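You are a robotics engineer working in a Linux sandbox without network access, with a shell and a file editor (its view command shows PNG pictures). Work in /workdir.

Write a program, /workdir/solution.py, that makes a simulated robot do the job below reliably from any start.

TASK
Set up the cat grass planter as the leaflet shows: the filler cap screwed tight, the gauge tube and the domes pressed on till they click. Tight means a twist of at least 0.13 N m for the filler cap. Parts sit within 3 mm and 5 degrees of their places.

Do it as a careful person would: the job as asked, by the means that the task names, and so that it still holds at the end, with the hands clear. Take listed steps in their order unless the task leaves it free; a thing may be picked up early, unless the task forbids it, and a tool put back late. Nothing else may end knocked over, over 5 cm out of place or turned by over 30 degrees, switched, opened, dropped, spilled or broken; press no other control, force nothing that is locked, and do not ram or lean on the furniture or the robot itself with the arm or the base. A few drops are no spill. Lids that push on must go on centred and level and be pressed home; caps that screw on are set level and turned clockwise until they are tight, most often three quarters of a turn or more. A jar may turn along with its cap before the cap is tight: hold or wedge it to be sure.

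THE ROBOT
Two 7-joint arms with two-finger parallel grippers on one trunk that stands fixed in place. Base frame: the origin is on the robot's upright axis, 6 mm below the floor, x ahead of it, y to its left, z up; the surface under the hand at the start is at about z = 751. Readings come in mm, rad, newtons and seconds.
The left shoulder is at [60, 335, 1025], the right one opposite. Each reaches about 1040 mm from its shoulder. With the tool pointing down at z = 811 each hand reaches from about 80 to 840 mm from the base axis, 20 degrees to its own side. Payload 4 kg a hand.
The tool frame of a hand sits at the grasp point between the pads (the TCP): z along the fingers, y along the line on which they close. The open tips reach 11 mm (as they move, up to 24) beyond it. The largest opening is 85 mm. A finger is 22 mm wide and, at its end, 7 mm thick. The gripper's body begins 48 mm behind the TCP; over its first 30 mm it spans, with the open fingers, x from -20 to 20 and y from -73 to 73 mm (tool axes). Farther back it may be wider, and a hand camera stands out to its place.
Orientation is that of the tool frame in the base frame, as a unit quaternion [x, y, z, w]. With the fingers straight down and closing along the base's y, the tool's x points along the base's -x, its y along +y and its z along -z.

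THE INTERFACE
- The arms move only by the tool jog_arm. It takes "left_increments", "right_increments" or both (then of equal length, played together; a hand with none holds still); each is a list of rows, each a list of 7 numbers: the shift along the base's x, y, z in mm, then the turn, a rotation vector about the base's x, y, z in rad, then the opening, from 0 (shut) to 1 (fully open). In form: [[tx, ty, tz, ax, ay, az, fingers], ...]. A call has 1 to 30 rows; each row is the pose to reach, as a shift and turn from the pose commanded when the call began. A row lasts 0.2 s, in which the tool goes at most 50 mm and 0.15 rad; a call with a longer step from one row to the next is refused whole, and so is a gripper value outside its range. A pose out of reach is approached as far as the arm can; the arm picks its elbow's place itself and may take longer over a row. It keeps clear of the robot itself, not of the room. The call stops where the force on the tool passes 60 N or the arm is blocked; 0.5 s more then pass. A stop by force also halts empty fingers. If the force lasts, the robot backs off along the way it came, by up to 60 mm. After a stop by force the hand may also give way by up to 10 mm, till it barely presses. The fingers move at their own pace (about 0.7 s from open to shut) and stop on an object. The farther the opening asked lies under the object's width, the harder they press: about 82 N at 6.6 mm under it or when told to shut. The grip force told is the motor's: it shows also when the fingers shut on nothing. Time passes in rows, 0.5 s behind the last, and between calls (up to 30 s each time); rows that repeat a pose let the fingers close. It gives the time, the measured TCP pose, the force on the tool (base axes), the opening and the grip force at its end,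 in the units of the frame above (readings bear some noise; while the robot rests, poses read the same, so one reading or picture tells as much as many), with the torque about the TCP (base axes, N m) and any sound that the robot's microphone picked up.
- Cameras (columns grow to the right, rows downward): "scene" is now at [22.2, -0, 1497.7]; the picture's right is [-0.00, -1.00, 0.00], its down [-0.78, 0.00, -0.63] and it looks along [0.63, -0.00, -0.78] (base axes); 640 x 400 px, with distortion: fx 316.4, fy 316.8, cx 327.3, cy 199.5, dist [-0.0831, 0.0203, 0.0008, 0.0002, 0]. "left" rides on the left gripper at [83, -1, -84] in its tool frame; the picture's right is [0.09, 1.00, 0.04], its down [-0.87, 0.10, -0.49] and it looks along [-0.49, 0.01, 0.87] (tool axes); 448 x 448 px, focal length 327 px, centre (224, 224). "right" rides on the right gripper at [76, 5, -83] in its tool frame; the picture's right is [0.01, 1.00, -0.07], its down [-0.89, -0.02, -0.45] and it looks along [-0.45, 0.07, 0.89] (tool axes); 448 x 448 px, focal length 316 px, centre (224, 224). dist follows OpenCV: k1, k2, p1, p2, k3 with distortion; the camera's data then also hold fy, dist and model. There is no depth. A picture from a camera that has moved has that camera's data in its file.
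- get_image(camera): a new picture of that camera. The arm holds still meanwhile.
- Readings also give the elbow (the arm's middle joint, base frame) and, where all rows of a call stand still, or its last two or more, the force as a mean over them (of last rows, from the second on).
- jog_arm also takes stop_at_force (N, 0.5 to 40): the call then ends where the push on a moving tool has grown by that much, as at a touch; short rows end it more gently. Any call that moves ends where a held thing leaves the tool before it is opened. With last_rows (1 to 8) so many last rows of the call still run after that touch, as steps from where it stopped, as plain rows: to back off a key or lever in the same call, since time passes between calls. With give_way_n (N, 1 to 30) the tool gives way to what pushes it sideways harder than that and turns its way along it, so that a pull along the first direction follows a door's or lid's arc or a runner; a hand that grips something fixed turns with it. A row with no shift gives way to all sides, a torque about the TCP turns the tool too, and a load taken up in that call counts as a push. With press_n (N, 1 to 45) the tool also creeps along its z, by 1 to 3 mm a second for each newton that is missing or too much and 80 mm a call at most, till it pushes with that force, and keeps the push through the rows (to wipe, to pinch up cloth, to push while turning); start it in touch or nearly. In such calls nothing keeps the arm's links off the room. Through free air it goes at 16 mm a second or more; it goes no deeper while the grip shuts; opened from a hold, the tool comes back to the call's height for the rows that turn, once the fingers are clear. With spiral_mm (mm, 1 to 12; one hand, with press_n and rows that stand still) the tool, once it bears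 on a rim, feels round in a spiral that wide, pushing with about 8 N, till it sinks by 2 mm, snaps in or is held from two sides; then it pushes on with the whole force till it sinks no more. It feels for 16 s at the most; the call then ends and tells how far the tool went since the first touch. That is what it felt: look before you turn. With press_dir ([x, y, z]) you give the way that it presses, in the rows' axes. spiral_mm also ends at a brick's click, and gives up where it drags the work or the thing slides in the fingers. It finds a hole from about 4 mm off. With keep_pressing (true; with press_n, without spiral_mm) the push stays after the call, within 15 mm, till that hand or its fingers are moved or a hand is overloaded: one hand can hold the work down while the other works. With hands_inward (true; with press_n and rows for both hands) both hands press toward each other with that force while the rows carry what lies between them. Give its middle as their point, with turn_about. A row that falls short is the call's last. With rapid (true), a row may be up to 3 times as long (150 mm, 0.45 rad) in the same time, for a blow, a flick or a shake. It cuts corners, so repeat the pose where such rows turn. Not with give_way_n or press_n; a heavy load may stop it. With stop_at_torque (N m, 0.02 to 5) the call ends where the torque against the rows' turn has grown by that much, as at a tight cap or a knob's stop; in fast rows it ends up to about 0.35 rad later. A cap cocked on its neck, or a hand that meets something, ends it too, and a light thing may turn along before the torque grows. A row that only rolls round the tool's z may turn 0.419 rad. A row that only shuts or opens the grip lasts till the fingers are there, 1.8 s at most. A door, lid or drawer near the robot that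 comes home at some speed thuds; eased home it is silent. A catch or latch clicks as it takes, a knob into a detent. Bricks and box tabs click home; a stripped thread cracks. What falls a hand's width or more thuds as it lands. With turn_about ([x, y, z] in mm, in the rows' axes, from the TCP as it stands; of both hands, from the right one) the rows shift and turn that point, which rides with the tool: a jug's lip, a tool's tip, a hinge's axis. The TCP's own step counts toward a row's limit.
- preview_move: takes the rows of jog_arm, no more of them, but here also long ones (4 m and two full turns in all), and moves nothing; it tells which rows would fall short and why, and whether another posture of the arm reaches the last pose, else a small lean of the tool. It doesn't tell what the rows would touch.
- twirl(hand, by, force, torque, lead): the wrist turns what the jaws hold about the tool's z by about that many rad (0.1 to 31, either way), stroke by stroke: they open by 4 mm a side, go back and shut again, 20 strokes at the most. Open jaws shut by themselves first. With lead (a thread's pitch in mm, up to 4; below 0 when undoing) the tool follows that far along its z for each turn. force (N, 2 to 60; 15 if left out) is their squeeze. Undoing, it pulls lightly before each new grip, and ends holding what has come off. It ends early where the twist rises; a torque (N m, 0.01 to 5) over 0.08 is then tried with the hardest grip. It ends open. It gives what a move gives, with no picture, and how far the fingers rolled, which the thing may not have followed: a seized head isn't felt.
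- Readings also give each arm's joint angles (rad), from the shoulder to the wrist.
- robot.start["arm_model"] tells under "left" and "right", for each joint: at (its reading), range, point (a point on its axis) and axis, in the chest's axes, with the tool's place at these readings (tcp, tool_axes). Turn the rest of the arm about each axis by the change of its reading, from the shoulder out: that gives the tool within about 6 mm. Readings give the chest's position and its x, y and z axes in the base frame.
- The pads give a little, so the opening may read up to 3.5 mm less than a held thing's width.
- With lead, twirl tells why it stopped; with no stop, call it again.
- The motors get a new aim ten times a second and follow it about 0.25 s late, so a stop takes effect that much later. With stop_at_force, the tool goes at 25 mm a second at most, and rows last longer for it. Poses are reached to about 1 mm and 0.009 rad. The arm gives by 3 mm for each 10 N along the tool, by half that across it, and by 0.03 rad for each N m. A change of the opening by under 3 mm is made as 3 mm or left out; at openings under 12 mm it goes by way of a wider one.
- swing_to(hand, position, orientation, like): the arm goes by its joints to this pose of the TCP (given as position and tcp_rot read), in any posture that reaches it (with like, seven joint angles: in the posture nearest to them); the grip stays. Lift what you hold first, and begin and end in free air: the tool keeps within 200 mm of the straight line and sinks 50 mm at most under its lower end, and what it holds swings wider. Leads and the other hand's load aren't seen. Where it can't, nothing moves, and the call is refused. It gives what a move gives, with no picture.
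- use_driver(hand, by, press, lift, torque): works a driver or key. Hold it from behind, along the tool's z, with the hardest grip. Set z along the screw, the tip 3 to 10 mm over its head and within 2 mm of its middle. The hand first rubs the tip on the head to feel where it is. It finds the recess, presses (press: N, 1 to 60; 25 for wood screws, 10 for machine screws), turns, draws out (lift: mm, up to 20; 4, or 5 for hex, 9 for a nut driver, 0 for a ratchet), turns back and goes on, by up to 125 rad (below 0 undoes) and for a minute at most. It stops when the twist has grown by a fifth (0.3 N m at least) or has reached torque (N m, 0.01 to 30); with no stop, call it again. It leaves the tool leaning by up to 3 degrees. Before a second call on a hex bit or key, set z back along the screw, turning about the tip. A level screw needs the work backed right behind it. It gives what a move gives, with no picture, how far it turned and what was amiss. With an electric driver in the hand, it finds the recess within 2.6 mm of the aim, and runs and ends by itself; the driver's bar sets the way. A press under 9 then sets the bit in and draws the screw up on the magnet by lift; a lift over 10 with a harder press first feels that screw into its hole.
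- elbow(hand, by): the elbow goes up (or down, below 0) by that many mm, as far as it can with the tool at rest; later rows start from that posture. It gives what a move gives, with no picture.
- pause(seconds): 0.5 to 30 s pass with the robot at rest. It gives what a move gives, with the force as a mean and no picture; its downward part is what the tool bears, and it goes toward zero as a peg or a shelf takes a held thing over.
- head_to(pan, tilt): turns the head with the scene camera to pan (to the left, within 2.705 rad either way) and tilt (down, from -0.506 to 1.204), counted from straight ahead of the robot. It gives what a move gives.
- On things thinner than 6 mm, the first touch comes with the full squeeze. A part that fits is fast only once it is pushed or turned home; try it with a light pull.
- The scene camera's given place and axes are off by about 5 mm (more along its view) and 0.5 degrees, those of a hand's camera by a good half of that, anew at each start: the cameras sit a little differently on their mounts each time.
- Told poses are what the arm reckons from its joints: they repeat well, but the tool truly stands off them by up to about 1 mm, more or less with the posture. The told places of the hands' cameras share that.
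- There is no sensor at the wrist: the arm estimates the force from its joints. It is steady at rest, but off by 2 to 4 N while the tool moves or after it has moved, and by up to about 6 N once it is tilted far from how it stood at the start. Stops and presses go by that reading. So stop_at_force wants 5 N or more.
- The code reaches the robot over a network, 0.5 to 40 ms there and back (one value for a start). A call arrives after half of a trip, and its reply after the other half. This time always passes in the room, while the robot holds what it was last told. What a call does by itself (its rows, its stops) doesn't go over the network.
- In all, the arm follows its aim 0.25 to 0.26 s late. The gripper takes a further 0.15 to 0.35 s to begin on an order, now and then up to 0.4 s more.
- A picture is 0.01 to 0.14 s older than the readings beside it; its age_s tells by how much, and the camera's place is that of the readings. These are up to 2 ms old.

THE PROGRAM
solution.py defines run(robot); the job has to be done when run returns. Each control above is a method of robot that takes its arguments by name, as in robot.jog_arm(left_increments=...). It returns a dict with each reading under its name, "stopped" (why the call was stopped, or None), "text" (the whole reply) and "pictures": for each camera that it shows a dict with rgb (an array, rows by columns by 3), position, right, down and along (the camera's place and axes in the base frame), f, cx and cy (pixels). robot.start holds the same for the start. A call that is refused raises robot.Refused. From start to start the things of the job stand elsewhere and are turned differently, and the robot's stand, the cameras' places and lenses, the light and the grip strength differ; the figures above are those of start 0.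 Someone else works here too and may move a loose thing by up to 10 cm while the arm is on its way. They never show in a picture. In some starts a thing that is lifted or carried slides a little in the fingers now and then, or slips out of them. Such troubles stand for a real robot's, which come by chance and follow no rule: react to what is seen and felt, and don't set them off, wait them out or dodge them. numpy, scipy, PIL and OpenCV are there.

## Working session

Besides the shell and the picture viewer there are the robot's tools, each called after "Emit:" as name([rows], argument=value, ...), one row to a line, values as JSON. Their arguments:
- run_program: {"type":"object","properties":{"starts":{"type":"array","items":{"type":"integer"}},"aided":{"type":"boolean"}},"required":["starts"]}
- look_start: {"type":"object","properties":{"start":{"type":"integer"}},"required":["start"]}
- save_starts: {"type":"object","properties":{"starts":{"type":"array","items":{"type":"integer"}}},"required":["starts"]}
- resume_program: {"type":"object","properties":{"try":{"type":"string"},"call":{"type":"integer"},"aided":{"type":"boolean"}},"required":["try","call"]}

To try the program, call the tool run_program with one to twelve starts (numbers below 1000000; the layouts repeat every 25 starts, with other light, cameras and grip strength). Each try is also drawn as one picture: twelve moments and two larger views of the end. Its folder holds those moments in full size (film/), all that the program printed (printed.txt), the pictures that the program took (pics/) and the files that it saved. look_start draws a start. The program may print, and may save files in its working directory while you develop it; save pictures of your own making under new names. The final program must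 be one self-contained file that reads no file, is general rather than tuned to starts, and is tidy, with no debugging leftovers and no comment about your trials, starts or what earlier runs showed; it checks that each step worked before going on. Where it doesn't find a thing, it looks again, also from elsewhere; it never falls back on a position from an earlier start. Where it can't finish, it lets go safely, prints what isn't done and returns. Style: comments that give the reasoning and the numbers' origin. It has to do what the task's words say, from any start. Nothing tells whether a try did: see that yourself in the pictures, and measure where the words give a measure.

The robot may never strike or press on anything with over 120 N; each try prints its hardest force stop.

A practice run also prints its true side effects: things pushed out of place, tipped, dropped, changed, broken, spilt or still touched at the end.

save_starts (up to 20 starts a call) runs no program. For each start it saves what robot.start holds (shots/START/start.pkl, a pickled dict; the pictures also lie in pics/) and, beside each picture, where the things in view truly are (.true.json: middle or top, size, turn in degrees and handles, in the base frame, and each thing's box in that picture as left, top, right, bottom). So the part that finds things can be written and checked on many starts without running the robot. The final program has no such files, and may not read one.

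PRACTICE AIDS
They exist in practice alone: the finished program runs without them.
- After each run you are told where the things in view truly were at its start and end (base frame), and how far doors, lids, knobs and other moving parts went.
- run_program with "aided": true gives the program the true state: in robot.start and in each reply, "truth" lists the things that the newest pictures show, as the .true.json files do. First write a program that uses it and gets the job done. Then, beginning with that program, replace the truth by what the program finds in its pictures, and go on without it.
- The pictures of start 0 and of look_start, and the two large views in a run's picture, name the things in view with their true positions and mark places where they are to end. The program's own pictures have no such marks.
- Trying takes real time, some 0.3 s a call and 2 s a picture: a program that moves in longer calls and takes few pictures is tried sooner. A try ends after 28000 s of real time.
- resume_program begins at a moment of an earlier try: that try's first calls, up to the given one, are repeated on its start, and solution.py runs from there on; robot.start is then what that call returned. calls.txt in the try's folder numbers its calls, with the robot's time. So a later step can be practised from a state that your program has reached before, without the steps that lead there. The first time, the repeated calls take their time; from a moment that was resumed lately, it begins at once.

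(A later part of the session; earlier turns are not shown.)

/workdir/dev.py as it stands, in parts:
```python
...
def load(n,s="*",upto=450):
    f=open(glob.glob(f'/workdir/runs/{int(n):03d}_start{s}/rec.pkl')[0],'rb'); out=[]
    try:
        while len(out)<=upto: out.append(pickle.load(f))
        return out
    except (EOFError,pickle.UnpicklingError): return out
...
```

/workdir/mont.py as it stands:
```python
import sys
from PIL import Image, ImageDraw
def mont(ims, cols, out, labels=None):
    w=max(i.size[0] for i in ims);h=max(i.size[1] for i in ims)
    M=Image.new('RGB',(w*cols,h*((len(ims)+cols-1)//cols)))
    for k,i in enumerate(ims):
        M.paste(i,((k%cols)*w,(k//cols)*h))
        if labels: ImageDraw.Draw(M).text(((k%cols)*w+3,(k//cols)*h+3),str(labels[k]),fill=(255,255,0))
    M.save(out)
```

Emit:
run_program(starts=[311,313,314,315,316,317,318,319,320,321,322,323], aided=true)

```text
start 311: the program ran to its end; ended at 770 s after 368 calls; force stops 0; side effects: none; picture: runs/033_start311/film.png
truly, at the start (base frame, mm): level float middle [699.0, -172.0, 796.0], turned 125.0 degrees; bamboo deck middle [623.0, 44.0, 771.0], turned 88.0 degrees; seed pot middle [700.0, 239.0, 785.0], turned 175.0 degrees; seeded peat pellet middle [734.0, -188.0, 789.0], turned -142.0 degrees; seed pot middle [817.0, 250.0, 785.0], turned 33.0 degrees; seeded peat pellet middle [695.0, -296.0, 789.0], turned 95.0 degrees; seed pot middle [692.0, 319.0, 785.0], turned 3.0 degrees; seeded peat pellet middle [630.0, -377.0, 789.0], turned -46.0 degrees; filler cap middle [744.0, 384.0, 765.0], turned -102.0 degrees; gauge tube middle [549.0, -374.0, 769.0], turned 152.0 degrees; sprouting dome middle [626.0, 295.0, 773.0],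 turned -145.0 degrees; sprouting dome middle [677.0, 413.0, 773.0], turned -100.0 degrees; sprouting dome middle [583.0, -224.0, 773.0], turned -146.0 degrees; grass trough middle [744.0, 10.0, 787.0], turned -98.0 degrees; planter work board middle [744.0, 10.0, 758.0], turned -98.0 degrees
truly, at the end (base frame, mm): level float middle [725.0, -103.0, 804.0], turned 138.0 degrees; bamboo deck middle [744.0, 11.0, 826.0], turned -99.0 degrees; seed pot middle [754.0, 72.0, 819.0], turned 175.0 degrees; seeded peat pellet middle [753.0, 72.0, 827.0], turned -156.0 degrees; seed pot middle [744.0, 11.0, 819.0], turned -57.0 degrees; seeded peat pellet middle [744.0, 11.0, 827.0], turned 81.0 degrees; seed pot middle [734.0, -50.0, 819.0], turned 3.0 degrees; seeded peat pellet middle [735.0, -49.0, 827.0], turned 60.0 degrees; filler cap middle [763.0, 127.0, 839.0], turned -164.0 degrees; gauge tube middle [726.0, -101.0, 848.0], turned 162.0 degrees; sprouting dome middle [734.0, -50.0, 860.0], turned 94.0 degrees; sprouting dome middle [754.0, 72.0, 860.0], turned -70.0 degrees; sprouting dome middle [744.0, 11.0, 860.0], turned 154.0 degrees
The planter is set up.

start 313: the program ran to its end; ended at 819 s after 398 calls; force stops 0; side effects: none; picture: runs/033_start313/film.png
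truly, at the start (base frame, mm): level float middle [617.0, -81.0, 798.0], turned 104.0 degrees; bamboo deck middle [571.0, 97.0, 773.0], turned 91.0 degrees; seed pot middle [530.0, 296.0, 787.0], turned -79.0 degrees; seeded peat pellet middle [774.0, -83.0, 791.0], turned 2.0 degrees; seed pot middle [601.0, 462.0, 787.0], turned 142.0 degrees; seeded peat pellet middle [784.0, -162.0, 791.0], turned 11.0 degrees; seed pot middle [703.0, 331.0, 787.0], turned -20.0 degrees; seeded peat pellet middle [638.0, -182.0, 791.0], turned -48.0 degrees; filler cap middle [709.0, 444.0, 767.0], turned -144.0 degrees; gauge tube middle [600.0, -297.0, 771.0], turned -26.0 degrees; sprouting dome middle [547.0, 421.0, 775.0], turned -163.0 degrees; sprouting dome middle [536.0, 494.0, 775.0], turned -70.0 degrees; sprouting dome middle [780.0, -255.0, 775.0], turned 39.0 degrees; grass trough middle [702.0, 115.0, 789.0], turned -83.0 degrees; planter work board middle [702.0, 115.0, 760.0], turned -83.0 degrees
truly, at the end (base frame, mm): level float middle [718.0, 3.0, 806.0], turned 88.0 degrees; bamboo deck middle [704.0, 115.0, 828.0], turned -83.0 degrees; seed pot middle [696.0, 176.0, 821.0], turned -56.0 degrees; seeded peat pellet middle [696.0, 175.0, 829.0], turned 61.0 degrees; seed pot middle [705.0, 114.0, 821.0], turned 123.0 degrees; seeded peat pellet middle [704.0, 113.0, 829.0], turned 58.0 degrees; seed pot middle [713.0, 53.0, 821.0], turned -19.0 degrees; seeded peat pellet middle [713.0, 54.0, 829.0], turned -93.0 degrees; filler cap middle [689.0, 231.0, 841.0], turned -174.0 degrees; gauge tube middle [719.0, 2.0, 851.0], turned 117.0 degrees; sprouting dome middle [705.0, 114.0, 863.0], turned 61.0 degrees; sprouting dome middle [696.0, 176.0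, 863.0], turned -26.0 degrees; sprouting dome middle [713.0, 53.0, 863.0], turned 143.0 degrees
gauge tube: something is in the way where it was to be put
green pot: it slipped out of the fingers
The planter is set up.

start 314: the program ran to its end; ended at 680 s after 326 calls; force stops 0; side effects: none; picture: runs/033_start314/film.png
truly, at the start (base frame, mm): level float middle [700.0, -147.0, 786.0], turned 50.0 degrees; bamboo deck middle [577.0, 140.0, 761.0], turned -99.0 degrees; seed pot middle [742.0, 455.0, 775.0], turned -119.0 degrees; seeded peat pellet middle [725.0, -81.0, 779.0], turned -2.0 degrees; seed pot middle [790.0, 366.0, 775.0], turned -155.0 degrees; seeded peat pellet middle [626.0, -156.0, 779.0], turned -3.0 degrees; seed pot middle [712.0, 342.0, 775.0], turned 150.0 degrees; seeded peat pellet middle [737.0, -286.0, 779.0], turned -48.0 degrees; filler cap middle [605.0, 476.0, 755.0], turned 86.0 degrees; gauge tube middle [574.0, -152.0, 759.0], turned -71.0 degrees; sprouting dome middle [556.0, 390.0, 760.0], turned -111.0 degrees; sprouting dome middle [756.0, 519.0, 763.0], turned -74.0 degrees; sprouting dome middle [584.0, -231.0, 763.0], turned -85.0 degrees; grass trough middle [735.0, 111.0, 777.0], turned -91.0 degrees; planter work board middle [735.0, 111.0, 748.0], turned -91.0 degrees
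truly, at the end (base frame, mm): level float middle [732.0, -3.0, 794.0], turned 95.0 degrees; bamboo deck middle [735.0, 111.0, 816.0], turned -91.0 degrees; seed pot middle [737.0, 172.0, 809.0], turned -179.0 degrees; seeded peat pellet middle [735.0, 113.0, 817.0], turned -49.0 degrees; seed pot middle [735.0, 112.0, 809.0], turned 160.0 degrees; seeded peat pellet middle [736.0, 172.0, 817.0], turned 27.0 degrees; seed pot middle [733.0, 49.0, 809.0], turned 60.0 degrees; seeded peat pellet middle [733.0, 48.0, 817.0], turned 57.0 degrees; filler cap middle [737.0, 228.0, 829.0], turned 115.0 degrees; gauge tube middle [733.0, -3.0, 838.0], turned -152.0 degrees; sprouting dome middle [733.0, 49.0, 850.0], turned 69.0 degrees; sprouting dome middle [735.0, 112.0, 850.0], turned -178.0 degrees; sprouting dome middle [737.0, 172.0, 850.0], turned -54.0 degrees
The planter is set up.

start 315: the program ran to its end; ended at 754 s after 356 calls; force stops 0; side effects: none; picture: runs/033_start315/film.png
truly, at the start (base frame, mm): level float middle [624.0, -86.0, 798.0], turned 12.0 degrees; bamboo deck middle [550.0, 135.0, 773.0], turned 100.0 degrees; seed pot middle [620.0, 534.0, 788.0], turned -14.0 degrees; seeded peat pellet middle [740.0, -20.0, 792.0], turned 107.0 degrees; seed pot middle [579.0, 436.0, 788.0], turned 105.0 degrees; seeded peat pellet middle [701.0, -155.0, 792.0], turned 131.0 degrees; seed pot middle [592.0, 340.0, 788.0], turned 21.0 degrees; seeded peat pellet middle [746.0, -261.0, 784.0], turned -75.0 degrees; filler cap middle [473.0, 398.0, 767.0], turned -158.0 degrees; gauge tube middle [629.0, -155.0, 771.0], turned -43.0 degrees; sprouting dome middle [559.0, 507.0, 776.0], turned 142.0 degrees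; sprouting dome middle [471.0, 498.0, 776.0], turned -54.0 degrees; sprouting dome middle [599.0, -231.0, 776.0], turned 72.0 degrees; grass trough middle [678.0, 162.0, 789.0], turned -80.0 degrees; planter work board middle [678.0, 162.0, 760.0], turned -80.0 degrees
truly, at the end (base frame, mm): level float middle [699.0, 48.0, 806.0], turned 12.0 degrees; bamboo deck middle [681.0, 161.0, 828.0], turned -80.0 degrees; seed pot middle [670.0, 221.0, 822.0], turned -75.0 degrees; seeded peat pellet middle [670.0, 221.0, 830.0], turned 107.0 degrees; seed pot middle [682.0, 160.0, 822.0], turned 6.0 degrees; seeded peat pellet middle [682.0, 161.0, 830.0], turned 132.0 degrees; seed pot middle [692.0, 101.0, 822.0], turned 12.0 degrees; seeded peat pellet middle [692.0, 100.0, 830.0], turned 52.0 degrees; filler cap middle [660.0, 276.0, 842.0], turned -53.0 degrees; gauge tube middle [701.0, 48.0, 851.0], turned -89.0 degrees; sprouting dome middle [670.0, 221.0, 863.0], turned 111.0 degrees; sprouting dome middle [682.0, 160.0, 863.0], turned 157.0 degrees; sprouting dome middle [692.0, 101.0, 863.0], turned 27.0 degrees
dome on the green pot: it slipped out of the fingers
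dome on the green pot: it didn't click
dome on the green pot: it didn't click
dome on the green pot: it didn't click
dome on the green pot: it didn't click
dome on the green pot: it didn't click
Not done: dome on the green pot

start 316: the program ran to its end; ended at 561 s after 277 calls; force stops 0; side effects: none; picture: runs/033_start316/film.png
truly, at the start (base frame, mm): level float middle [551.0, -112.0, 797.0], turned 30.0 degrees; bamboo deck middle [573.0, 164.0, 772.0], turned -82.0 degrees; seed pot middle [677.0, 393.0, 787.0], turned -144.0 degrees; seeded peat pellet middle [722.0, -68.0, 791.0], turned 57.0 degrees; seed pot middle [720.0, 510.0, 787.0], turned 116.0 degrees; seeded peat pellet middle [689.0, -149.0, 791.0], turned 159.0 degrees; seed pot middle [764.0, 356.0, 787.0], turned 143.0 degrees; seeded peat pellet middle [722.0, -233.0, 791.0], turned -130.0 degrees; filler cap middle [652.0, 530.0, 766.0], turned 145.0 degrees; gauge tube middle [588.0, -164.0, 776.0], turned -102.0 degrees; sprouting dome middle [591.0, 451.0, 775.0], turned 119.0 degrees; sprouting dome middle [684.0, -269.0, 775.0], turned -164.0 degrees
truly, at the end (base frame, mm): level float middle [720.0, 8.0, 805.0], turned 19.0 degrees; bamboo deck middle [726.0, 123.0, 827.0], turned -93.0 degrees; seed pot middle [728.0, 184.0, 821.0], turned 171.0 degrees; seeded peat pellet middle [725.0, 123.0, 829.0], turned 38.0 degrees; seed pot middle [725.0, 122.0, 821.0], turned 62.0 degrees; seeded peat pellet middle [728.0, 185.0, 829.0], turned -157.0 degrees; seed pot middle [721.0, 61.0, 821.0], turned 56.0 degrees; seeded peat pellet middle [720.0, 61.0, 829.0], turned -130.0 degrees; filler cap middle [732.0, 240.0, 841.0], turned 115.0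 degrees; gauge tube middle [719.0, 9.0, 850.0], turned -73.0 degrees; sprouting dome middle [725.0, 122.0, 862.0], turned 105.0 degrees; sprouting dome middle [728.0, 184.0, 862.0], turned -55.0 degrees; sprouting dome middle [721.0, 61.0, 862.0], turned -74.0 degrees
The planter is set up.

start 317: the program ran to its end; ended at 899 s after 427 calls; force stops 0; side effects: none; picture: runs/033_start317/film.png
truly, at the start (base frame, mm): level float middle [582.0, -74.0, 790.0], turned -47.0 degrees; bamboo deck middle [617.0, 100.0, 765.0], turned 99.0 degrees; seed pot middle [722.0, 503.0, 780.0], turned 160.0 degrees; seeded peat pellet middle [580.0, -115.0, 784.0], turned 50.0 degrees; seed pot middle [685.0, 315.0, 780.0], turned 178.0 degrees; seeded peat pellet middle [711.0, -200.0, 784.0], turned 74.0 degrees; seed pot middle [736.0, 442.0, 780.0], turned 105.0 degrees; seeded peat pellet middle [673.0, -264.0, 784.0], turned -112.0 degrees; gauge tube middle [768.0, -221.0, 763.0], turned -52.0 degrees; sprouting dome middle [612.0, 411.0, 768.0], turned 115.0 degrees; sprouting dome middle [604.0, 329.0, 768.0], turned 135.0 degrees; sprouting dome middle [613.0, -315.0, 764.0], turned 140.0 degrees
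truly, at the end (base frame, mm): level float middle [745.0, -2.0, 798.0], turned -1.0 degrees; bamboo deck middle [747.0, 112.0, 820.0], turned -91.0 degrees; seed pot middle [749.0, 173.0, 814.0], turned 144.0 degrees; seeded peat pellet middle [749.0, 173.0, 822.0], turned 50.0 degrees; seed pot middle [748.0, 112.0, 814.0], turned 74.0 degrees; seeded peat pellet middle [748.0, 111.0, 822.0], turned 49.0 degrees; seed pot middle [747.0, 49.0, 814.0], turned 14.0 degrees; seeded peat pellet middle [746.0, 49.0, 822.0], turned -8.0 degrees; filler cap middle [748.0, 229.0, 833.0], turned -26.0 degrees; gauge tube middle [746.0, -2.0, 843.0], turned -23.0 degrees; sprouting dome middle [748.0, 112.0, 855.0], turned -21.0 degrees; sprouting dome middle [749.0, 173.0, 855.0], turned 61.0 degrees; sprouting dome middle [747.0, 49.0, 855.0], turned -25.0 degrees
gauge tube: there is nowhere to put it
The planter is set up.

start 318: the program ran to its end; ended at 722 s after 345 calls; force stops 0; side effects: none; picture: runs/033_start318/film.png
truly, at the start (base frame, mm): level float middle [593.0, -230.0, 801.0], turned -121.0 degrees; bamboo deck middle [590.0, -31.0, 776.0], turned 71.0 degrees; seed pot middle [718.0, 214.0, 791.0], turned -133.0 degrees; seeded peat pellet middle [477.0, -297.0, 795.0], turned 153.0 degrees; seed pot middle [642.0, 313.0, 791.0], turned 38.0 degrees; seeded peat pellet middle [671.0, -378.0, 795.0], turned 31.0 degrees; seed pot middle [829.0, 280.0, 791.0], turned 71.0 degrees; seeded peat pellet middle [465.0, -415.0, 795.0], turned -58.0 degrees; filler cap middle [781.0, 213.0, 770.0], turned 65.0 degrees; gauge tube middle [666.0, -434.0, 774.0], turned 16.0 degrees; sprouting dome middle [761.0, 310.0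, 779.0], turned -120.0 degrees; sprouting dome middle [601.0, 173.0, 779.0], turned 160.0 degrees; sprouting dome middle [524.0, -296.0, 779.0], turned -122.0 degrees; grass trough middle [701.0, -71.0, 792.0], turned -103.0 degrees; planter work board middle [701.0, -71.0, 763.0], turned -103.0 degrees
truly, at the end (base frame, mm): level float middle [676.0, -183.0, 809.0], turned -92.0 degrees; bamboo deck middle [703.0, -71.0, 831.0], turned -103.0 degrees; seed pot middle [717.0, -11.0, 825.0], turned -148.0 degrees; seeded peat pellet middle [717.0, -12.0, 833.0], turned -177.0 degrees; seed pot middle [704.0, -71.0, 825.0], turned 25.0 degrees; seeded peat pellet middle [703.0, -70.0, 833.0], turned 44.0 degrees; seed pot middle [689.0, -131.0, 825.0], turned -19.0 degrees; seeded peat pellet middle [688.0, -131.0, 833.0], turned -105.0 degrees; filler cap middle [730.0, 43.0, 845.0], turned 35.0 degrees; gauge tube middle [677.0, -182.0, 854.0], turned 159.0 degrees; sprouting dome middle [689.0, -131.0, 866.0], turned 120.0 degrees; sprouting dome middle [717.0, -11.0, 866.0], turned 144.0 degrees; sprouting dome middle [704.0, -71.0, 866.0], turned -17.0 degrees; tea towel middle [625.0, 743.0, 891.0], its own corners [[488.0, 892.0, 889.0], [489.0, 887.0, 890.0], [495.0, 887.0, 892.0], [500.0, 885.0, 894.0]], 27% lying open; ironing board middle [527.0, 764.0, 447.0], turned -13.0 degrees
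The planter is set up.

start 319: the program ran to its end; ended at 703 s after 338 calls; force stops 0; side effects: none; picture: runs/033_start319/film.png
truly, at the start (base frame, mm): level float middle [602.0, -148.0, 800.0], turned 133.0 degrees; bamboo deck middle [594.0, 88.0, 775.0], turned 84.0 degrees; seed pot middle [721.0, 464.0, 789.0], turned 149.0 degrees; seeded peat pellet middle [723.0, -141.0, 793.0], turned 120.0 degrees; seed pot middle [680.0, 396.0, 789.0], turned 144.0 degrees; seeded peat pellet middle [729.0, -250.0, 793.0], turned 41.0 degrees; seed pot middle [577.0, 310.0, 789.0], turned -121.0 degrees; seeded peat pellet middle [689.0, -169.0, 793.0], turned -7.0 degrees; filler cap middle [752.0, 334.0, 769.0], turned 104.0 degrees; gauge tube middle [590.0, -299.0, 773.0], turned 146.0 degrees; sprouting dome middle [552.0, 400.0, 777.0], turned -164.0 degrees; sprouting dome middle [598.0, 474.0, 777.0], turned 57.0 degrees; sprouting dome middle [561.0, -233.0, 777.0], turned 97.0 degrees; grass trough middle [709.0, 94.0, 791.0], turned -92.0 degrees; planter work board middle [709.0, 94.0, 762.0], turned -92.0 degrees
truly, at the end (base frame, mm): level float middle [706.0, -20.0, 808.0], turned 148.0 degrees; bamboo deck middle [712.0, 94.0, 830.0], turned -92.0 degrees; seed pot middle [714.0, 156.0, 823.0], turned 89.0 degrees; seeded peat pellet middle [712.0, 93.0, 831.0], turned 119.0 degrees; seed pot middle [712.0, 94.0, 823.0], turned 98.0 degrees; seeded peat pellet middle [709.0, 33.0, 831.0], turned 116.0 degrees; seed pot middle [709.0, 32.0, 823.0], turned 119.0 degrees; seeded peat pellet middle [713.0, 156.0, 831.0], turned -37.0 degrees; filler cap middle [716.0, 211.0, 843.0], turned 89.0 degrees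; gauge tube middle [707.0, -20.0, 852.0], turned 64.0 degrees; sprouting dome middle [709.0, 32.0, 864.0], turned 46.0 degrees; sprouting dome middle [712.0, 94.0, 864.0], turned 43.0 degrees; sprouting dome middle [714.0, 156.0, 864.0], turned 127.0 degrees
The planter is set up.

start 320: the program ran to its end; ended at 916 s after 412 calls; force stops 0; side effects: none; picture: runs/033_start320/film.png
truly, at the start (base frame, mm): level float middle [719.0, -304.0, 788.0], turned -69.0 degrees; bamboo deck middle [576.0, -124.0, 763.0], turned 90.0 degrees; seed pot middle [722.0, 112.0, 778.0], turned -128.0 degrees; seeded peat pellet middle [717.0, -381.0, 782.0], turned -162.0 degrees; seed pot middle [701.0, 269.0, 778.0], turned 25.0 degrees; seeded peat pellet middle [606.0, -488.0, 782.0], turned 25.0 degrees; seed pot middle [791.0, 211.0, 778.0], turned 149.0 degrees; seeded peat pellet middle [533.0, -518.0, 774.0], turned 60.0 degrees; filler cap middle [553.0, 101.0, 755.0], turned -78.0 degrees; gauge tube middle [680.0, -509.0, 761.0], turned 89.0 degrees; sprouting dome middle [573.0, 165.0, 766.0], turned -84.0 degrees; sprouting dome middle [593.0, 319.0, 762.0], turned -61.0 degrees; sprouting dome middle [526.0, -434.0, 766.0], turned -78.0 degrees; grass trough middle [706.0, -114.0, 779.0], turned -97.0 degrees; planter work board middle [706.0, -114.0, 750.0], turned -97.0 degrees
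truly, at the end (base frame, mm): bamboo deck middle [708.0, -113.0, 818.0], turned -97.0 degrees; seed pot middle [716.0, -50.0, 812.0], turned -128.0 degrees; seeded peat pellet middle [715.0, -50.0, 820.0], turned -161.0 degrees; seed pot middle [707.0, -113.0, 812.0], turned -73.0 degrees; seeded peat pellet middle [707.0, -113.0, 820.0], turned 89.0 degrees; seed pot middle [700.0, -173.0, 812.0], turned 135.0 degrees; seeded peat pellet middle [699.0, -173.0, 820.0], turned -164.0 degrees; filler cap middle [723.0, 3.0, 831.0], turned -145.0 degrees; gauge tube middle [693.0, -226.0, 841.0], turned 120.0 degrees; sprouting dome middle [716.0, -50.0, 853.0], turned -99.0 degrees; sprouting dome middle [700.0, -173.0, 853.0], turned 59.0 degrees; sprouting dome middle [707.0, -113.0, 853.0], turned 56.0 degrees; tea towel middle [549.0, 689.0, 878.0], its own corners [[398.0, 823.0, 876.0], [400.0, 818.0, 877.0], [406.0, 819.0, 879.0], [411.0, 818.0, 881.0]], 27% lying open; ironing board middle [450.0, 700.0, 434.0], turned -7.0 degrees
The planter is set up.

start 321: the program ran to its end; ended at 680 s after 333 calls; force stops 0; side effects: none; picture: runs/033_start321/film.png
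truly, at the start (base frame, mm): level float middle [514.0, 26.0, 802.0], turned -70.0 degrees; bamboo deck middle [505.0, 245.0, 777.0], turned 103.0 degrees; seed pot middle [605.0, 521.0, 791.0], turned 167.0 degrees; seeded peat pellet middle [660.0, 31.0, 795.0], turned 140.0 degrees; seed pot middle [501.0, 639.0, 791.0], turned 97.0 degrees; seeded peat pellet middle [691.0, -3.0, 795.0], turned -147.0 degrees; seed pot middle [456.0, 430.0, 791.0], turned -107.0 degrees; seeded peat pellet middle [630.0, -74.0, 795.0], turned 112.0 degrees; filler cap middle [612.0, 602.0, 771.0], turned -106.0 degrees; gauge tube middle [693.0, -106.0, 775.0], turned 164.0 degrees; sprouting dome middle [553.0, 468.0, 779.0], turned 75.0 degrees; sprouting dome middle [459.0, 583.0, 779.0], turned -52.0 degrees; sprouting dome middle [566.0, -24.0, 779.0], turned 57.0 degrees; grass trough middle [645.0, 256.0, 793.0], turned -80.0 degrees; planter work board middle [645.0, 256.0, 764.0], turned -80.0 degrees
truly, at the end (base frame, mm): level float middle [664.0, 143.0, 810.0], turned -70.0 degrees; bamboo deck middle [646.0, 256.0, 832.0], turned -80.0 degrees; seed pot middle [637.0, 317.0, 825.0], turned 122.0 degrees; seeded peat pellet middle [637.0, 317.0, 833.0], turned 170.0 degrees; seed pot middle [646.0, 255.0, 825.0], turned 66.0 degrees; seeded peat pellet middle [646.0, 255.0, 833.0], turned -162.0 degrees; seed pot middle [657.0, 195.0, 825.0], turned 103.0 degrees; seeded peat pellet middle [656.0, 195.0, 833.0], turned 81.0 degrees; filler cap middle [627.0, 371.0, 845.0], turned -151.0 degrees; gauge tube middle [665.0, 144.0, 855.0], turned 177.0 degrees; sprouting dome middle [646.0, 255.0, 867.0], turned 15.0 degrees; sprouting dome middle [657.0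, 195.0, 867.0], turned -126.0 degrees; sprouting dome middle [637.0, 317.0, 867.0], turned 102.0 degrees; grass trough middle [646.0, 256.0, 793.0], turned -80.0 degrees; planter work board middle [645.0, 256.0, 764.0], turned -80.0 degrees
The planter is set up.

start 322: the program ran to its end; ended at 666 s after 316 calls; force stops 0; side effects: none; picture: runs/033_start322/film.png
truly, at the start (base frame, mm): level float middle [552.0, -28.0, 786.0], turned 9.0 degrees; bamboo deck middle [525.0, 184.0, 761.0], turned -86.0 degrees; seed pot middle [520.0, 456.0, 775.0], turned 55.0 degrees; seeded peat pellet middle [611.0, -62.0, 779.0], turned -105.0 degrees; seed pot middle [465.0, 439.0, 775.0], turned -150.0 degrees; seeded peat pellet middle [613.0, -109.0, 779.0], turned -99.0 degrees; seed pot middle [632.0, 445.0, 775.0], turned 35.0 degrees; seeded peat pellet middle [570.0, -145.0, 779.0], turned -44.0 degrees; filler cap middle [512.0, 371.0, 755.0], turned -9.0 degrees; gauge tube middle [646.0, -230.0, 759.0], turned 47.0 degrees; sprouting dome middle [625.0, 511.0, 763.0], turned 173.0 degrees; sprouting dome middle [473.0, 510.0, 763.0], turned -116.0 degrees; sprouting dome middle [764.0, -183.0, 763.0], turned 28.0 degrees; grass trough middle [661.0, 164.0, 777.0], turned -82.0 degrees; planter work board middle [661.0, 164.0, 748.0], turned -82.0 degrees
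truly, at the end (base frame, mm): level float middle [677.0, 51.0, 794.0], turned 8.0 degrees; bamboo deck middle [663.0, 163.0, 816.0], turned -82.0 degrees; seed pot middle [654.0, 224.0, 809.0], turned -6.0 degrees; seeded peat pellet middle [663.0, 162.0, 817.0], turned -76.0 degrees; seed pot middle [664.0, 163.0, 809.0], turned -136.0 degrees; seeded peat pellet middle [670.0, 102.0, 817.0], turned -86.0 degrees; seed pot middle [671.0, 102.0, 809.0], turned 5.0 degrees; seeded peat pellet middle [654.0, 224.0, 817.0], turned -13.0 degrees; filler cap middle [646.0, 279.0, 829.0], turned 96.0 degrees; gauge tube middle [679.0, 50.0, 838.0], turned 93.0 degrees; sprouting dome middle [654.0, 224.0, 850.0], turned 98.0 degrees; sprouting dome middle [671.0, 102.0, 850.0], turned 79.0 degrees; sprouting dome middle [664.0, 163.0, 850.0], turned 28.0 degrees
The planter is set up.

start 323: the program ran to its end; ended at 729 s after 345 calls; force stops 0; side effects: none; picture: runs/033_start323/film.png
truly, at the start (base frame, mm): level float middle [506.0, -102.0, 790.0], turned -38.0 degrees; bamboo deck middle [540.0, 66.0, 765.0], turned 93.0 degrees; seed pot middle [597.0, 315.0, 779.0], turned -123.0 degrees; seeded peat pellet middle [664.0, -182.0, 783.0], turned -98.0 degrees; seed pot middle [694.0, 425.0, 779.0], turned 68.0 degrees; seeded peat pellet middle [660.0, -255.0, 783.0], turned 170.0 degrees; seed pot middle [704.0, 329.0, 779.0], turned -87.0 degrees; seeded peat pellet middle [549.0, -208.0, 783.0], turned -115.0 degrees; filler cap middle [530.0, 431.0, 759.0], turned 98.0 degrees; gauge tube middle [660.0, -304.0, 763.0], turned -49.0 degrees; sprouting dome middle [521.0, 323.0, 767.0], turned -90.0 degrees; sprouting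 dome middle [657.0, 498.0, 765.0], turned 4.0 degrees; sprouting dome middle [584.0, -310.0, 767.0], turned -58.0 degrees; grass trough middle [661.0, 75.0, 781.0], turned -92.0 degrees; planter work board middle [661.0, 75.0, 752.0], turned -92.0 degrees
truly, at the end (base frame, mm): bamboo deck middle [658.0, 75.0, 820.0], turned -95.0 degrees; seed pot middle [663.0, 136.0, 813.0], turned 176.0 degrees; seeded peat pellet middle [658.0, 75.0, 821.0], turned -38.0 degrees; seed pot middle [658.0, 75.0, 813.0], turned -6.0 degrees; seeded peat pellet middle [652.0, 14.0, 821.0], turned -156.0 degrees; seed pot middle [653.0, 14.0, 813.0], turned -147.0 degrees; seeded peat pellet middle [662.0, 136.0, 821.0], turned -56.0 degrees; filler cap middle [667.0, 191.0, 833.0], turned -25.0 degrees; gauge tube middle [649.0, -39.0, 843.0], turned -91.0 degrees; sprouting dome middle [658.0, 75.0, 855.0], turned -66.0 degrees; sprouting dome middle [653.0, 14.0, 855.0], turned -55.0 degrees; sprouting dome middle [663.0, 136.0, 855.0], turned 77.0 degrees
The planter is set up.
```

```bash
cd /workdir && cp -r src bak/src_033 2>/dev/null; sed -n '/== dome on the green/,/== dome on the orange/p' runs/033_start315/log.txt | sed 's/  */ /g' | cut -c1-150 | head -24; echo; sed -n '1,/== float/p;/== gauge/,/== yellow/p' runs/033_start313/log.txt | grep -v "found\|calib\|examine \|hold\|grip" | sed 's/  */ /g' | cut -c1-130; echo; sed -n '/== gauge/,/== yellow/p' runs/033_start317/log.txt | grep -v "examine \|grip\|glance"| sed 's/  */ /g' | cut -c1-130 | head -40
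```

```text
[283] == dome on the green pot
[285] plan left dome 0.7 True [105. 20.] 59.8 [-45. 20.] at [469.78 498.4 775.52] lean 0 to -21
[288] glance dome [ 0.21 -0.75 0.03] q 0.68
[290] grip [ 0.46 -0.25 -0.12] 44.4 20.0
[293] hold [0.91 0.18 0.27] 0.1 0.28 q 0.30
[293] hold [ 1.26 0.17 -0.54] 1.7 0.09 q 0.26
[293] base [0.01 0.14 0.13] -0.34 q 0.60
[293] centre pot [ 0.01 -0.07 0. ] q 0.68
[296] reply: stopped in row 6 (left hand): the force on the tool changed by as much as was asked; the commanded pose now lies on the row's line, as fa
[296] inserted [ 0.06 -0.19 13.61] [ 1.5 0.3 -1.9]
[297] TROUBLE dome on the green pot it slipped out of the fingers
[300] found dome [679. 163. 864.] lean 0 q 0.87 hue 0
[302] base [-0.19 0.01 -0.09] 0.21 q 0.56
[304] felt left 0 [ 0.5 0.11 -1.68]
[305] pressed 40 [-3.3 1.8 40.6] 
[306] pressed 45 [-4. 1.2 45.7] 
[308] TROUBLE dome on the green pot it didn't click
[310] base [ 0.58 -0.45 -0.13] 0.01 q 0.57
[312] felt left 0 [ 0.02 0.16 -1.68]
[313] pressed 40 [-3.7 1.7 40.6] 
[314] pressed 45 [-4.5 2.6 46.8] 
[316] TROUBLE dome on the green pot it didn't click
[318] base [ 0.17 -0.27 -0.09] -0.01 q 0.50
[320] felt left 0 [ 0.05 -0.47 -1.57]

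[3] trough [709.33 106.22 757.53] 0.7312085670590542
[25] == float
[122] == gauge tube
[128] examined tube [ 599.15 -298.8 770.83] lean 90 to 155 q 0.62
[131] plan right tube 2.7 True [153. -45.] 41.7 [-15. 45.] at [ 597.97 -298.92 770.54] lean 90 to 153
[136] glance tube [-0.09 0.41 0.2 ] q 0.36
[141] base [-0.45 -0.06 -0.22] -0.53 q 0.86
[144] inserted [ 0.35 0.51 14.25] [-0.2 0.7 3.3]
[147] set down [ 0.17 -0.32 -0.32] lean 90
[153] examined tube [599.69 -17.95 770.88] lean 90 to 120 q 0.60
[155] plan right tube 1.5 True [119. -45.] 41.7 [75. 45.] at [598.51 -18.97 770.78] lean 90 to 119
[158] glance tube [ 0.38 -2.16 0.12] q 0.64
[162] base [ 0.82 -0.25 -0.21] 0.32 q 0.91
[165] inserted [-0.25 0.76 5.44] [-2.8 0. 1.7]
[167] base [-0.35 -0.32 -0.22] -0.20 q 0.90
[170] inserted [-0.26 0.6 13.55] [-1.6 -0.8 1.4]
[174] set down [-0.27 1.59 11.8 ] lean 90
[174] TROUBLE gauge tube something is in the way where it was to be put
[177] set down [ 0.04 0.27 12.26] lean 90
[186] examined tube [601.69 -20.03 770.83] lean 90 to -61 q 0.65
[188] plan right tube 5.5 False [119. 53.] 41.7 [150. -38.] at [601.64 -20.61 770.73] lean 90 to -61
[191] glance tube [-0.59 -0.77 0.01] q 0.66
[196] set down [0.03 0.1 0.32] lean 0
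[200] plan right tube 0.3 True [75. 20.] 41.7 [30. 20.] at [583.09 99.79 776.59] lean 0 to -120
[203] glance tube [0. 0.24 0.02] q 0.69
[207] base [ 0.33 -0.52 -0.05] 0.10 q 0.93
[210] inserted [ 0.72 0.1 -0.64] [-1.1 0. 2.8]
[214] base [ 0.19 -0.17 0.05] 0.11 q 0.90
[216] felt right 20 [0.51 0.91 0.09]
[217] reply: None snap
[217] pressed 40 [-12.8 -5.7 42.7] snap
[219] == yellow pot

[131] == gauge tube
[137] examined tube [ 766.1 -222.88 762.79] lean 90 to 132 q 0.66
[139] plan right tube 6.5 False [-48. 15.] 41.7 [-0. 15.] at [ 766.06 -222.62 762.79] lean 90 to 132
[146] hold [-1. -0. -0.86] -0.1 0.05 q 0.07
[146] hold [-0.92 -0.01 -5.36] 1.6 0.50 q 0.72
[147] set down [-0.2 -0.26 3.32] lean 90
[155] examined tube [622.09 113.24 762.88] lean 90 to 178 q 0.53
[157] plan left tube 3.8 True [-179. -45.] 41.7 [15. 45.] at [621.72 112.03 762.68] lean 90 to -179
[165] hold [-1.05 0.11 -1.43] -0.5 0.45 q 0.48
[165] hold [ 0.25 0.08 -3.16] -0.5 0.21 q 0.39
[165] base [ 0.63 -0.26 -0.28] -0.35 q 0.96
[168] inserted [ 1.13 -0.83 12.8 ] [-2.5 3.4 2.1]
[168] TROUBLE gauge tube there is nowhere to put it
[175] found tube [888. 14. 763.] lean 90 q 0.75 hue 0
[181] examined tube [887.23 13.43 763.01] lean 90 to -6 q 0.67
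[183] plan left tube 12.0 False [-6. 38.] 41.7 [-90. 37.] at [886.77 13.84 763.01] lean 90 to -6
[190] hold [-0.59 0.01 0.19] 0.1 0.55 q 0.56
[190] hold [0.05 0.03 0.28] 5.1 0.55 q 0.75
[192] set down [0.12 0.34 1.73] lean 90
[198] examined tube [623.05 114.21 762.95] lean 90 to -95 q 0.58
[200] plan left tube 2.3 True [-91. -30.] 41.7 [-60. 60.] at [621.99 113.83 762.84] lean 90 to -91
[207] hold [ 0.13 0.07 -0.21] -0.3 0.78 q 0.79
[207] hold [ 0.14 0.09 -0.17] -0.8 0.69 q 0.82
[207] base [ 0.31 -0.89 0.07] 0.07 q 0.95
[210] inserted [ 0.36 -1.12 14.75] [-2. 2.6 3.3]
[212] hold [-1.23 0.12 -0.56] -0.1 0.58 q 0.60
[212] hold [-1.61 0.11 -0.19] -0.3 0.45 q 0.60
[213] set down [ 0.15 -0.07 0.69] lean 90
[219] examined tube [625.83 143.5 762.96] lean 90 to 92 q 0.61
[221] plan left tube 1.8 True [ 91. -38.] 41.7 [15. 52.] at [625.54 143.07 763.21] lean 90 to 91
[228] hold [-0.28 -0.02 -0.15] -0.0 0.71 q 0.71
[228] hold [ 0.1 0.12 -0.31] 3.0 0.40 q 0.57
[228] base [-0.02 -0.03 -0.35] 0.09 q 0.95
[231] inserted [ 0.43 -0.1 -0.99] [-0.4 2.9 2.2]
[235] base [ 0.77 -0.65 -0.18] 0.14 q 0.95
[237] felt left 20 [ 1.15 -0.81 -0.13]
[238] reply: stopped in row 15 (left hand): the arm was blocked; the commanded pose is now the measured one snap
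[238] pressed 40 [-0.4 1.4 1.9] snap
[239] == yellow pot
```

```bash
cd /workdir && python3 tl.py 33 315 293 300 dome | cut -c1-200; python3 - <<'EOF'
from dev import *
C=load(33,315,300)
for i in (295,296,297,298): r=C[i][2]; print(i,r['stopped'],r.get('heard'),r['left_finger_gap'],r['left_gripper_force'],r['left_contact_force'])
EOF
python3 tl.py 33 313 162 182 tube | cut -c1-170;  python3 tl.py 33 317 166 176 tube float | cut -c1-150; python3 tl.py 33 317 237 240 tube deck| cut -c1-150; grep -h "felt" runs/03[0123]*/log.txt | sed 's/.*\[//; s/\]//' | awk '{print $3}' | sort -n | awk '{a[NR]=$1} END{for(i=1;i<=12;i++) printf "%s ",a[i]; print "...",a[int(NR/2)],a[NR]}'
```

```text
293 get l | hold [0.91 0.18 0.27] 0.1 0.28 q 0.30 | hold [ 1.26 0.17 -0.54] 1.7 0.09 q 0.26 | base [0.01 0.14 0.13] -0.34 q 0.60 | centre pot [ 0.01 -0.07 0. ] q 0.68
294 jog l [675,167,934] [-45,20] g42 dome[680,162,903]t0
295 jog l [674,167,905] [-45,19] g42 stop_at dome[679,162,873]t0
296 jog l [675,167,895] [-45,20] g42 STOP stop_at dome[680,162,864]t0 |  reply: stopped in row 6 (left hand): the force on the tool changed by as much as was asked; the commanded pose now lies on the 
297 jog l [650,192,935] [-45,20] g41 | TROUBLE dome on the green pot it slipped out of the fingers
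298 jog l [650,192,935] [-45,20] g50
299 jog l [602,200,994] [-14,15] g85
300 get l | found dome [679. 163. 864.] lean 0 q 0.87 hue 0
295 None None 41.5 39.6 [1.2, -0.6, -1.6]
296 stopped in row 6 (left hand): the force on the tool changed by as much as was asked; the commanded pose now lies on the row's line, as far along as the tool got snap 41.5 38.9 [1.5, 0.3, -1.9]
297 None None 40.8 0.1 [-0.4, -0.9, 0.1]
298 None None 49.7 0.1 [-0.3, -1.0, 0.1]
162 get r | hold [-0.14 0.01 -0.06] 0.0 0.01 q 0.02 | hold [ 5.14 -0.06 1.99] -3.5 -0.13 q 0.13 | base [ 0.82 -0.25 -0.21] 0.32 q 0.91
163 jog r [713,-10,906] [75,45] g25 tube[721,16,889]t14
164 jog r [715,-11,892] [75,45] g25 stop_at tube[722,15,875]t14
165 jog r [714,-10,877] [75,46] g25 STOP stop_at tube[721,16,860]t9 | inserted [-0.25 0.76 5.44] [-2.8 0. 1.7]
166 jog r [701,-60,906] [75,45] g25 tube[707,-35,889]t8
167 get r | hold [ 0.01 -0. 0.01] 0.0 0.02 q 0.02 | hold [ 4.08 -0. 0.96] -2.2 0.21 q 0.10 | base [-0.35 -0.32 -0.22] -0.20 q 0.90
168 jog r [713,-15,906] [75,47] g25 tube[720,11,890]t10
169 jog r [713,-15,888] [75,47] g25 stop_at tube[720,11,872]t10
170 jog r [712,-14,882] [75,47] g25 STOP stop_at tube[719,10,866]t1 | inserted [-0.26 0.6 13.55] [-1.6 -0.8 1.4]
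171 jog r [593,43,810] [-69,-31] g25 tube[589,52,782]t78
172 jog r [587,53,803] [-90,-43] g25 tube[587,68,778]t90
173 get r | hold [-0.19 0.01 -0.1 ] 0.1 0.09 q 0.10 | hold [ 2.93 -0.16 2.35] 1.7 0.07 q 0.28
174 jog r [587,52,796] [-90,-45] g25 STOP stop_at tube[587,69,771]t90 | set down [-0.27 1.59 11.8 ] lean 90 | TROUBLE gauge tube something is in the way where it was to b
175 jog r [608,-37,799] [-60,-45] g25 tube[600,-23,775]t90
176 get r | hold [-0.79 -0. -0.56] 0.1 0.03 q 0.04 | hold [-2.67 0.01 -3. ] -1.6 0.02 q 0.23
177 jog r [608,-36,795] [-60,-45] g25 STOP stop_at tube[600,-22,771]t90 | set down [ 0.04 0.27 12.26] lean 90
178 jog r [608,-35,795] [-60,-45] g25 STOP stop_at
179 jog r [608,-35,795] [-60,-45] g34
180 jog r [608,-36,893] [-60,-45] g34
181 jog r [551,-46,995] [31,15] g85
182 get r | found tube [602. -21. 771.] lean 90 q 0.55 hue 0
166 jog l [731,-4,898] [15,45] g25 tube[743,0,878]t177
167 jog l [731,-4,883] [15,46] g25 stop_at tube[743,0,864]t177
168 jog l [732,-5,876] [15,46] g25 STOP stop_at tube[745,-2,857]t177 | inserted [ 1.13 -0.83 12.8 ] [-2.5 3.4 2.1] | TROUBLE gauge tube there is nowhe
169 jog l [732,-4,876] [15,46] g25 STOP stop_at
170 jog l [732,-5,876] [15,45] g34 tube[886,2,763]t90
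171 jog l [732,-5,884] [15,45] g34 tube[887,15,763]t90
172 jog l [714,18,965] [15,45] g34
173 swi l [400,430,1080] [0,11] g34
174 jog r [694,-25,987] [26,15] g85
175 get r | found tube [888. 14. 763.] lean 90 q 0.75 hue 0
176 jog r [677,-50,1063] [26,15] g85
237 jog l [744,-3,888] [-26,21] g0 STOP stop_at | felt left 20 [ 1.15 -0.81 -0.13]
238 jog l [744,-2,887] [-26,23] g0 STOP press_n |  reply: stopped in row 15 (left hand): the arm was blocked; the commanded pose is now the measured o
239 jog l [749,-6,933] [-26,23] g0 | == yellow pot
240 jog l [716,505,907] [-30,20] g80
-2.8 -2.06 -2.04 -1.81 -1.68 -1.68 -1.67 -1.59 -1.57 -1.47 -1.4 -1.37 ... -0.53 1.91
```

```bash
cd /workdir && cat hd.py; cat t19.py; ls -la /tmp/*.pkl
```

```text
from dev2 import *
def holdset(kind=None):
    D=[]
    for f in sorted(glob.glob('/tmp/holds_*_*.pkl')):
        for o in pickle.load(open(f,'rb')):
            if kind not in(None,o['kind']): continue
            Ha,Hb=Pose(*o['a'][:2]),Pose(*o['b'][:2])
            v=View(o['pic'],None,Hb,o['b'][3]); v.camera=Pose(*o['cam']); balance_on_board(v,Pose(*o['board']))
            o.update(v=v,Ha=Ha,Hb=Hb,ta=o['a'][2],tb=o['b'][2],sh=SH[o['kind']]); yield o
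def prior(o):
    x=[x for i,x in loglines(o['n'],o['s']) if i<=o['i'] and x.startswith('plan')][-1]
    m=re.search(r'at \[([^\]]*)\] lean (\S+) to (\S+)',x); c=np.array(m[1].split(),float); l,h=rad(float(m[2])),rad(float(m[3]))
    ax=np.sin(l)*level(h)+np.cos(l)*UP; sh=o['sh']
    p=Pose.along(c-ax*sh.height/2,ax) if sh is not DECK else Pose(c-UP*15,turn(UP*rad(o['ta']['yaw'])))
    t=Thing(sh,p); t.hold=gripped(t,o['Ha']); return t
def truehold(o):
    """hold consistent with the truth: prior turned in the pads' plane to the true tilt, at the true centre"""
    t=prior(o); best=None; h=o['tb']['size'][2]
    for a in rad(np.arange(-40,40,.5)):
        pads=UP*(tip_reach(span(t.shape,t.hold))-PAD_DEPTH)
        H=t.hold.moved(0,[0,a,0],pads); P=o['Hb']*H; l=np.degrees(P.lean)
        c=min(abs(l-o['tb']['tilt']),abs(180-l-o['tb']['tilt'])+.0)+.3*np.linalg.norm(P(UP*h/2)-o['tb']['centre'])+.02*abs(np.degrees(a))
        if best is None or c<best[0]: best=(c,P.moved(o['tb']['centre']-P(UP*h/2)),np.degrees(a),abs(l-o['tb']['tilt'])>5,(o['tb']['centre']-P(UP*h/2))@o['Hb'].R)
    return best[1:]
from hd import *
import io,dev
dev.LOGF=io.StringIO()
E={};Q={};W=[]
for o in holdset():
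    t=prior(o); h0=t.hold; measure_hold(o['v'],t)
    def err(h):
        P=o['Hb']*h; return ((P(UP*o['tb']['size'][2]/2)-o['tb']['centre'])@o['Hb'].R).round(1), round(min(abs(np.degrees(P.lean)-o['tb']['tilt']),abs(180-np.degrees(P.lean)-o['tb']['tilt'])))
    a,b=err(h0),err(t.hold); q=[float(l.split()[-1]) for l in dev.LOGF.getvalue().splitlines()]
    if max(np.abs(a[0][[0,2]]).max(),np.abs(b[0][[0,2]]).max())>2.5 or max(a[1],b[1])>3: print(o['s'],o['i'],o['kind'],'prior',*a,'fit',*b,re.sub(' +',' ',dev.LOGF.getvalue().replace('\n','|')))
    dev.LOGF=io.StringIO(); E.setdefault(o['kind'],[]).append([*np.abs(b[0]),q[0],q[1]>q[0]+.2])
for k in E: print(k,len(E[k]),np.mean(E[k],0))
-rw-r--r-- 1 agent agent  3621050 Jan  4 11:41 /tmp/holds_23_200.pkl
-rw-r--r-- 1 agent agent  2414232 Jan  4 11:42 /tmp/holds_23_204.pkl
-rw-r--r-- 1 agent agent 10259426 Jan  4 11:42 /tmp/holds_23_205.pkl
-rw-r--r-- 1 agent agent  9655943 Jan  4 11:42 /tmp/holds_23_211.pkl
-rw-r--r-- 1 agent agent  9052624 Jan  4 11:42 /tmp/holds_23_214.pkl
-rw-r--r-- 1 agent agent 10862916 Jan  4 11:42 /tmp/holds_23_217.pkl
-rw-r--r-- 1 agent agent 10862770 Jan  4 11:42 /tmp/holds_23_220.pkl
-rw-r--r-- 1 agent agent 10259436 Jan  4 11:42 /tmp/holds_23_223.pkl
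-rw-r--r-- 1 agent agent  7845657 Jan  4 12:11 /tmp/holds_24_226.pkl
-rw-r--r-- 1 agent agent  9052465 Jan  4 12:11 /tmp/holds_24_227.pkl
-rw-r--r-- 1 agent agent  9655926 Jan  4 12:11 /tmp/holds_24_228.pkl
-rw-r--r-- 1 agent agent  8449130 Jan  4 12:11 /tmp/holds_24_229.pkl
-rw-r--r-- 1 agent agent  9655943 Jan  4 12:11 /tmp/holds_24_231.pkl
-rw-r--r-- 1 agent agent  8449128 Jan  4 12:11 /tmp/holds_24_232.pkl
-rw-r--r-- 1 agent agent  9655936 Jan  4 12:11 /tmp/holds_24_233.pkl
-rw-r--r-- 1 agent agent  9052468 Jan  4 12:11 /tmp/holds_24_234.pkl
-rw-r--r-- 1 agent agent  9655789 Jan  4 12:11 /tmp/holds_24_235.pkl
-rw-r--r-- 1 agent agent  8448977 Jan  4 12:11 /tmp/holds_24_237.pkl
-rw-r--r-- 1 agent agent  9052461 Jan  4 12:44 /tmp/holds_25_238.pkl
-rw-r--r-- 1 agent agent  8449125 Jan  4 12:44 /tmp/holds_25_240.pkl
-rw-r--r-- 1 agent agent  7845647 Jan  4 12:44 /tmp/holds_25_241.pkl
-rw-r--r-- 1 agent agent  8449127 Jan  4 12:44 /tmp/holds_25_243.pkl
-rw-r--r-- 1 agent agent  9655942 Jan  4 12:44 /tmp/holds_25_244.pkl
-rw-r--r-- 1 agent agent  6034493 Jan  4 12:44 /tmp/holds_25_246.pkl
-rw-r--r-- 1 agent agent  9052459 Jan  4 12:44 /tmp/holds_25_247.pkl
-rw-r--r-- 1 agent agent  9052618 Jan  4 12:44 /tmp/holds_25_249.pkl
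-rw-r--r-- 1 agent agent  9655949 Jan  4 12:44 /tmp/holds_25_250.pkl
-rw-r--r-- 1 agent agent  9052447 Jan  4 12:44 /tmp/holds_25_254.pkl
-rw-r--r-- 1 agent agent 10259421 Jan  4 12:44 /tmp/holds_25_255.pkl
-rw-r--r-- 1 agent agent 10862914 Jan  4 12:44 /tmp/holds_25_261.pkl
-rw-r--r-- 1 agent agent 23058918 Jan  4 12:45 /tmp/scenes.pkl
```

```bash
cd /workdir && grep -l "holds_" *.py; cat holds2.py | head -30
```

```text
hd.py
t18.py
# wide hold fits that won, with the truth: python3 holds2.py N [starts]
from dev2 import *
import sys
n=int(sys.argv[1]); ims=[];lab=[]
for d in sorted(glob.glob(f'runs/{n:03d}_start*')):
    s=d.split('start')[1]
    if sys.argv[2:] and s not in sys.argv[2:]: continue
    L=loglines(n,s); V=None
    for j,(i,x) in enumerate(L):
        if x.startswith('plan'): kind=x.split()[2]; h=x.split()[1]
        if x.startswith('grip'): g=i
        if x.startswith('hold') and L[j-1][1].startswith('hold') and L[j-1][0]==i and float(x.split()[-1])>float(L[j-1][1].split()[-1])+.17:
            if V is None: V,T,C=runviews(n,s)
            def loc(i):
                while C[i][0]=='get_image': i-=1
                r=C[i][2]; H=Pose(r[h+'_position'],Rotation.from_quat(r[h+'_tcp_rot']).as_matrix()); t=min([t for t in r['truth'] if KN.get(t['name'])==kind],key=lambda t:np.linalg.norm(H.p-t['centre'])); return H.local(t['centre']),t['tilt']
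            try: a,b=loc(g),loc(i); tr=((b[0]-a[0]).round(1),a[1],b[1])
            except Exception: tr=()
            print(s,i,kind,L[j-1][1],'|',x,'| true',*tr)
            if i in V: ims.append(draw(V[i],[],s=1).crop((74,110,374,410))); lab.append(f'{s} {i}')
mont(ims[:12],6,'pics/a.png',lab)
```

```bash
cd /workdir && cat t18.py; python3 t18.py 27 30 31 32 33 2>&1 | tail -3; ls /tmp/holds_* | wc -l
```

```text
# dataset of in-hand views with true hold: python3 t18.py N S -> /tmp/holds_N_S.pkl
from dev2 import *
import sys
out=[]; n=int(sys.argv[1]); s=sys.argv[2]
L=loglines(n,s); V,T,C=runviews(n,s)
for j,(i,x) in enumerate(L):
    if x.startswith('plan'): kind=x.split()[2]; h=x.split()[1]
    if x.startswith('grip'): g=i
    if x.startswith('hold') and L[j-1][1].startswith('hold') and L[j-1][0]==i and i in V:
        def loc(i):
            while C[i][0]=='get_image' or isinstance(C[i][2],str): i-=1
            r=C[i][2]; H=Pose(r[h+'_position'],Rotation.from_quat(r[h+'_tcp_rot']).as_matrix()); t=min([t for t in r['truth'] if KN.get(t['name'])==kind],key=lambda t:np.linalg.norm(H.p-t['centre'])); return (H.p,H.R,t,r[h+'_finger_gap'])
        v=V[i]
        try: out.append(dict(n=n,s=s,i=i,kind=kind,pic=C[i][2]['pictures'][h],cam=(v.camera.p,v.camera.R),board=(T.p,T.R),a=loc(g),b=loc(i),log=(L[j-1][1],x)))
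        except Exception as e: print(s,i,e)
pickle.dump(out,open(f'/tmp/holds_{n}_{s}.pkl','wb')); print(len(out))
    for l in open(glob.glob(f'/workdir/runs/{int(n):03d}_start{s}/log.txt')[0]):
                  ~~~~~~~~~~~~~~~~~~~~~~~~~~~~~~~~~~~~~~~~~~~~~~~~~~~~~~~~~^^^
IndexError: list index out of range
30
```

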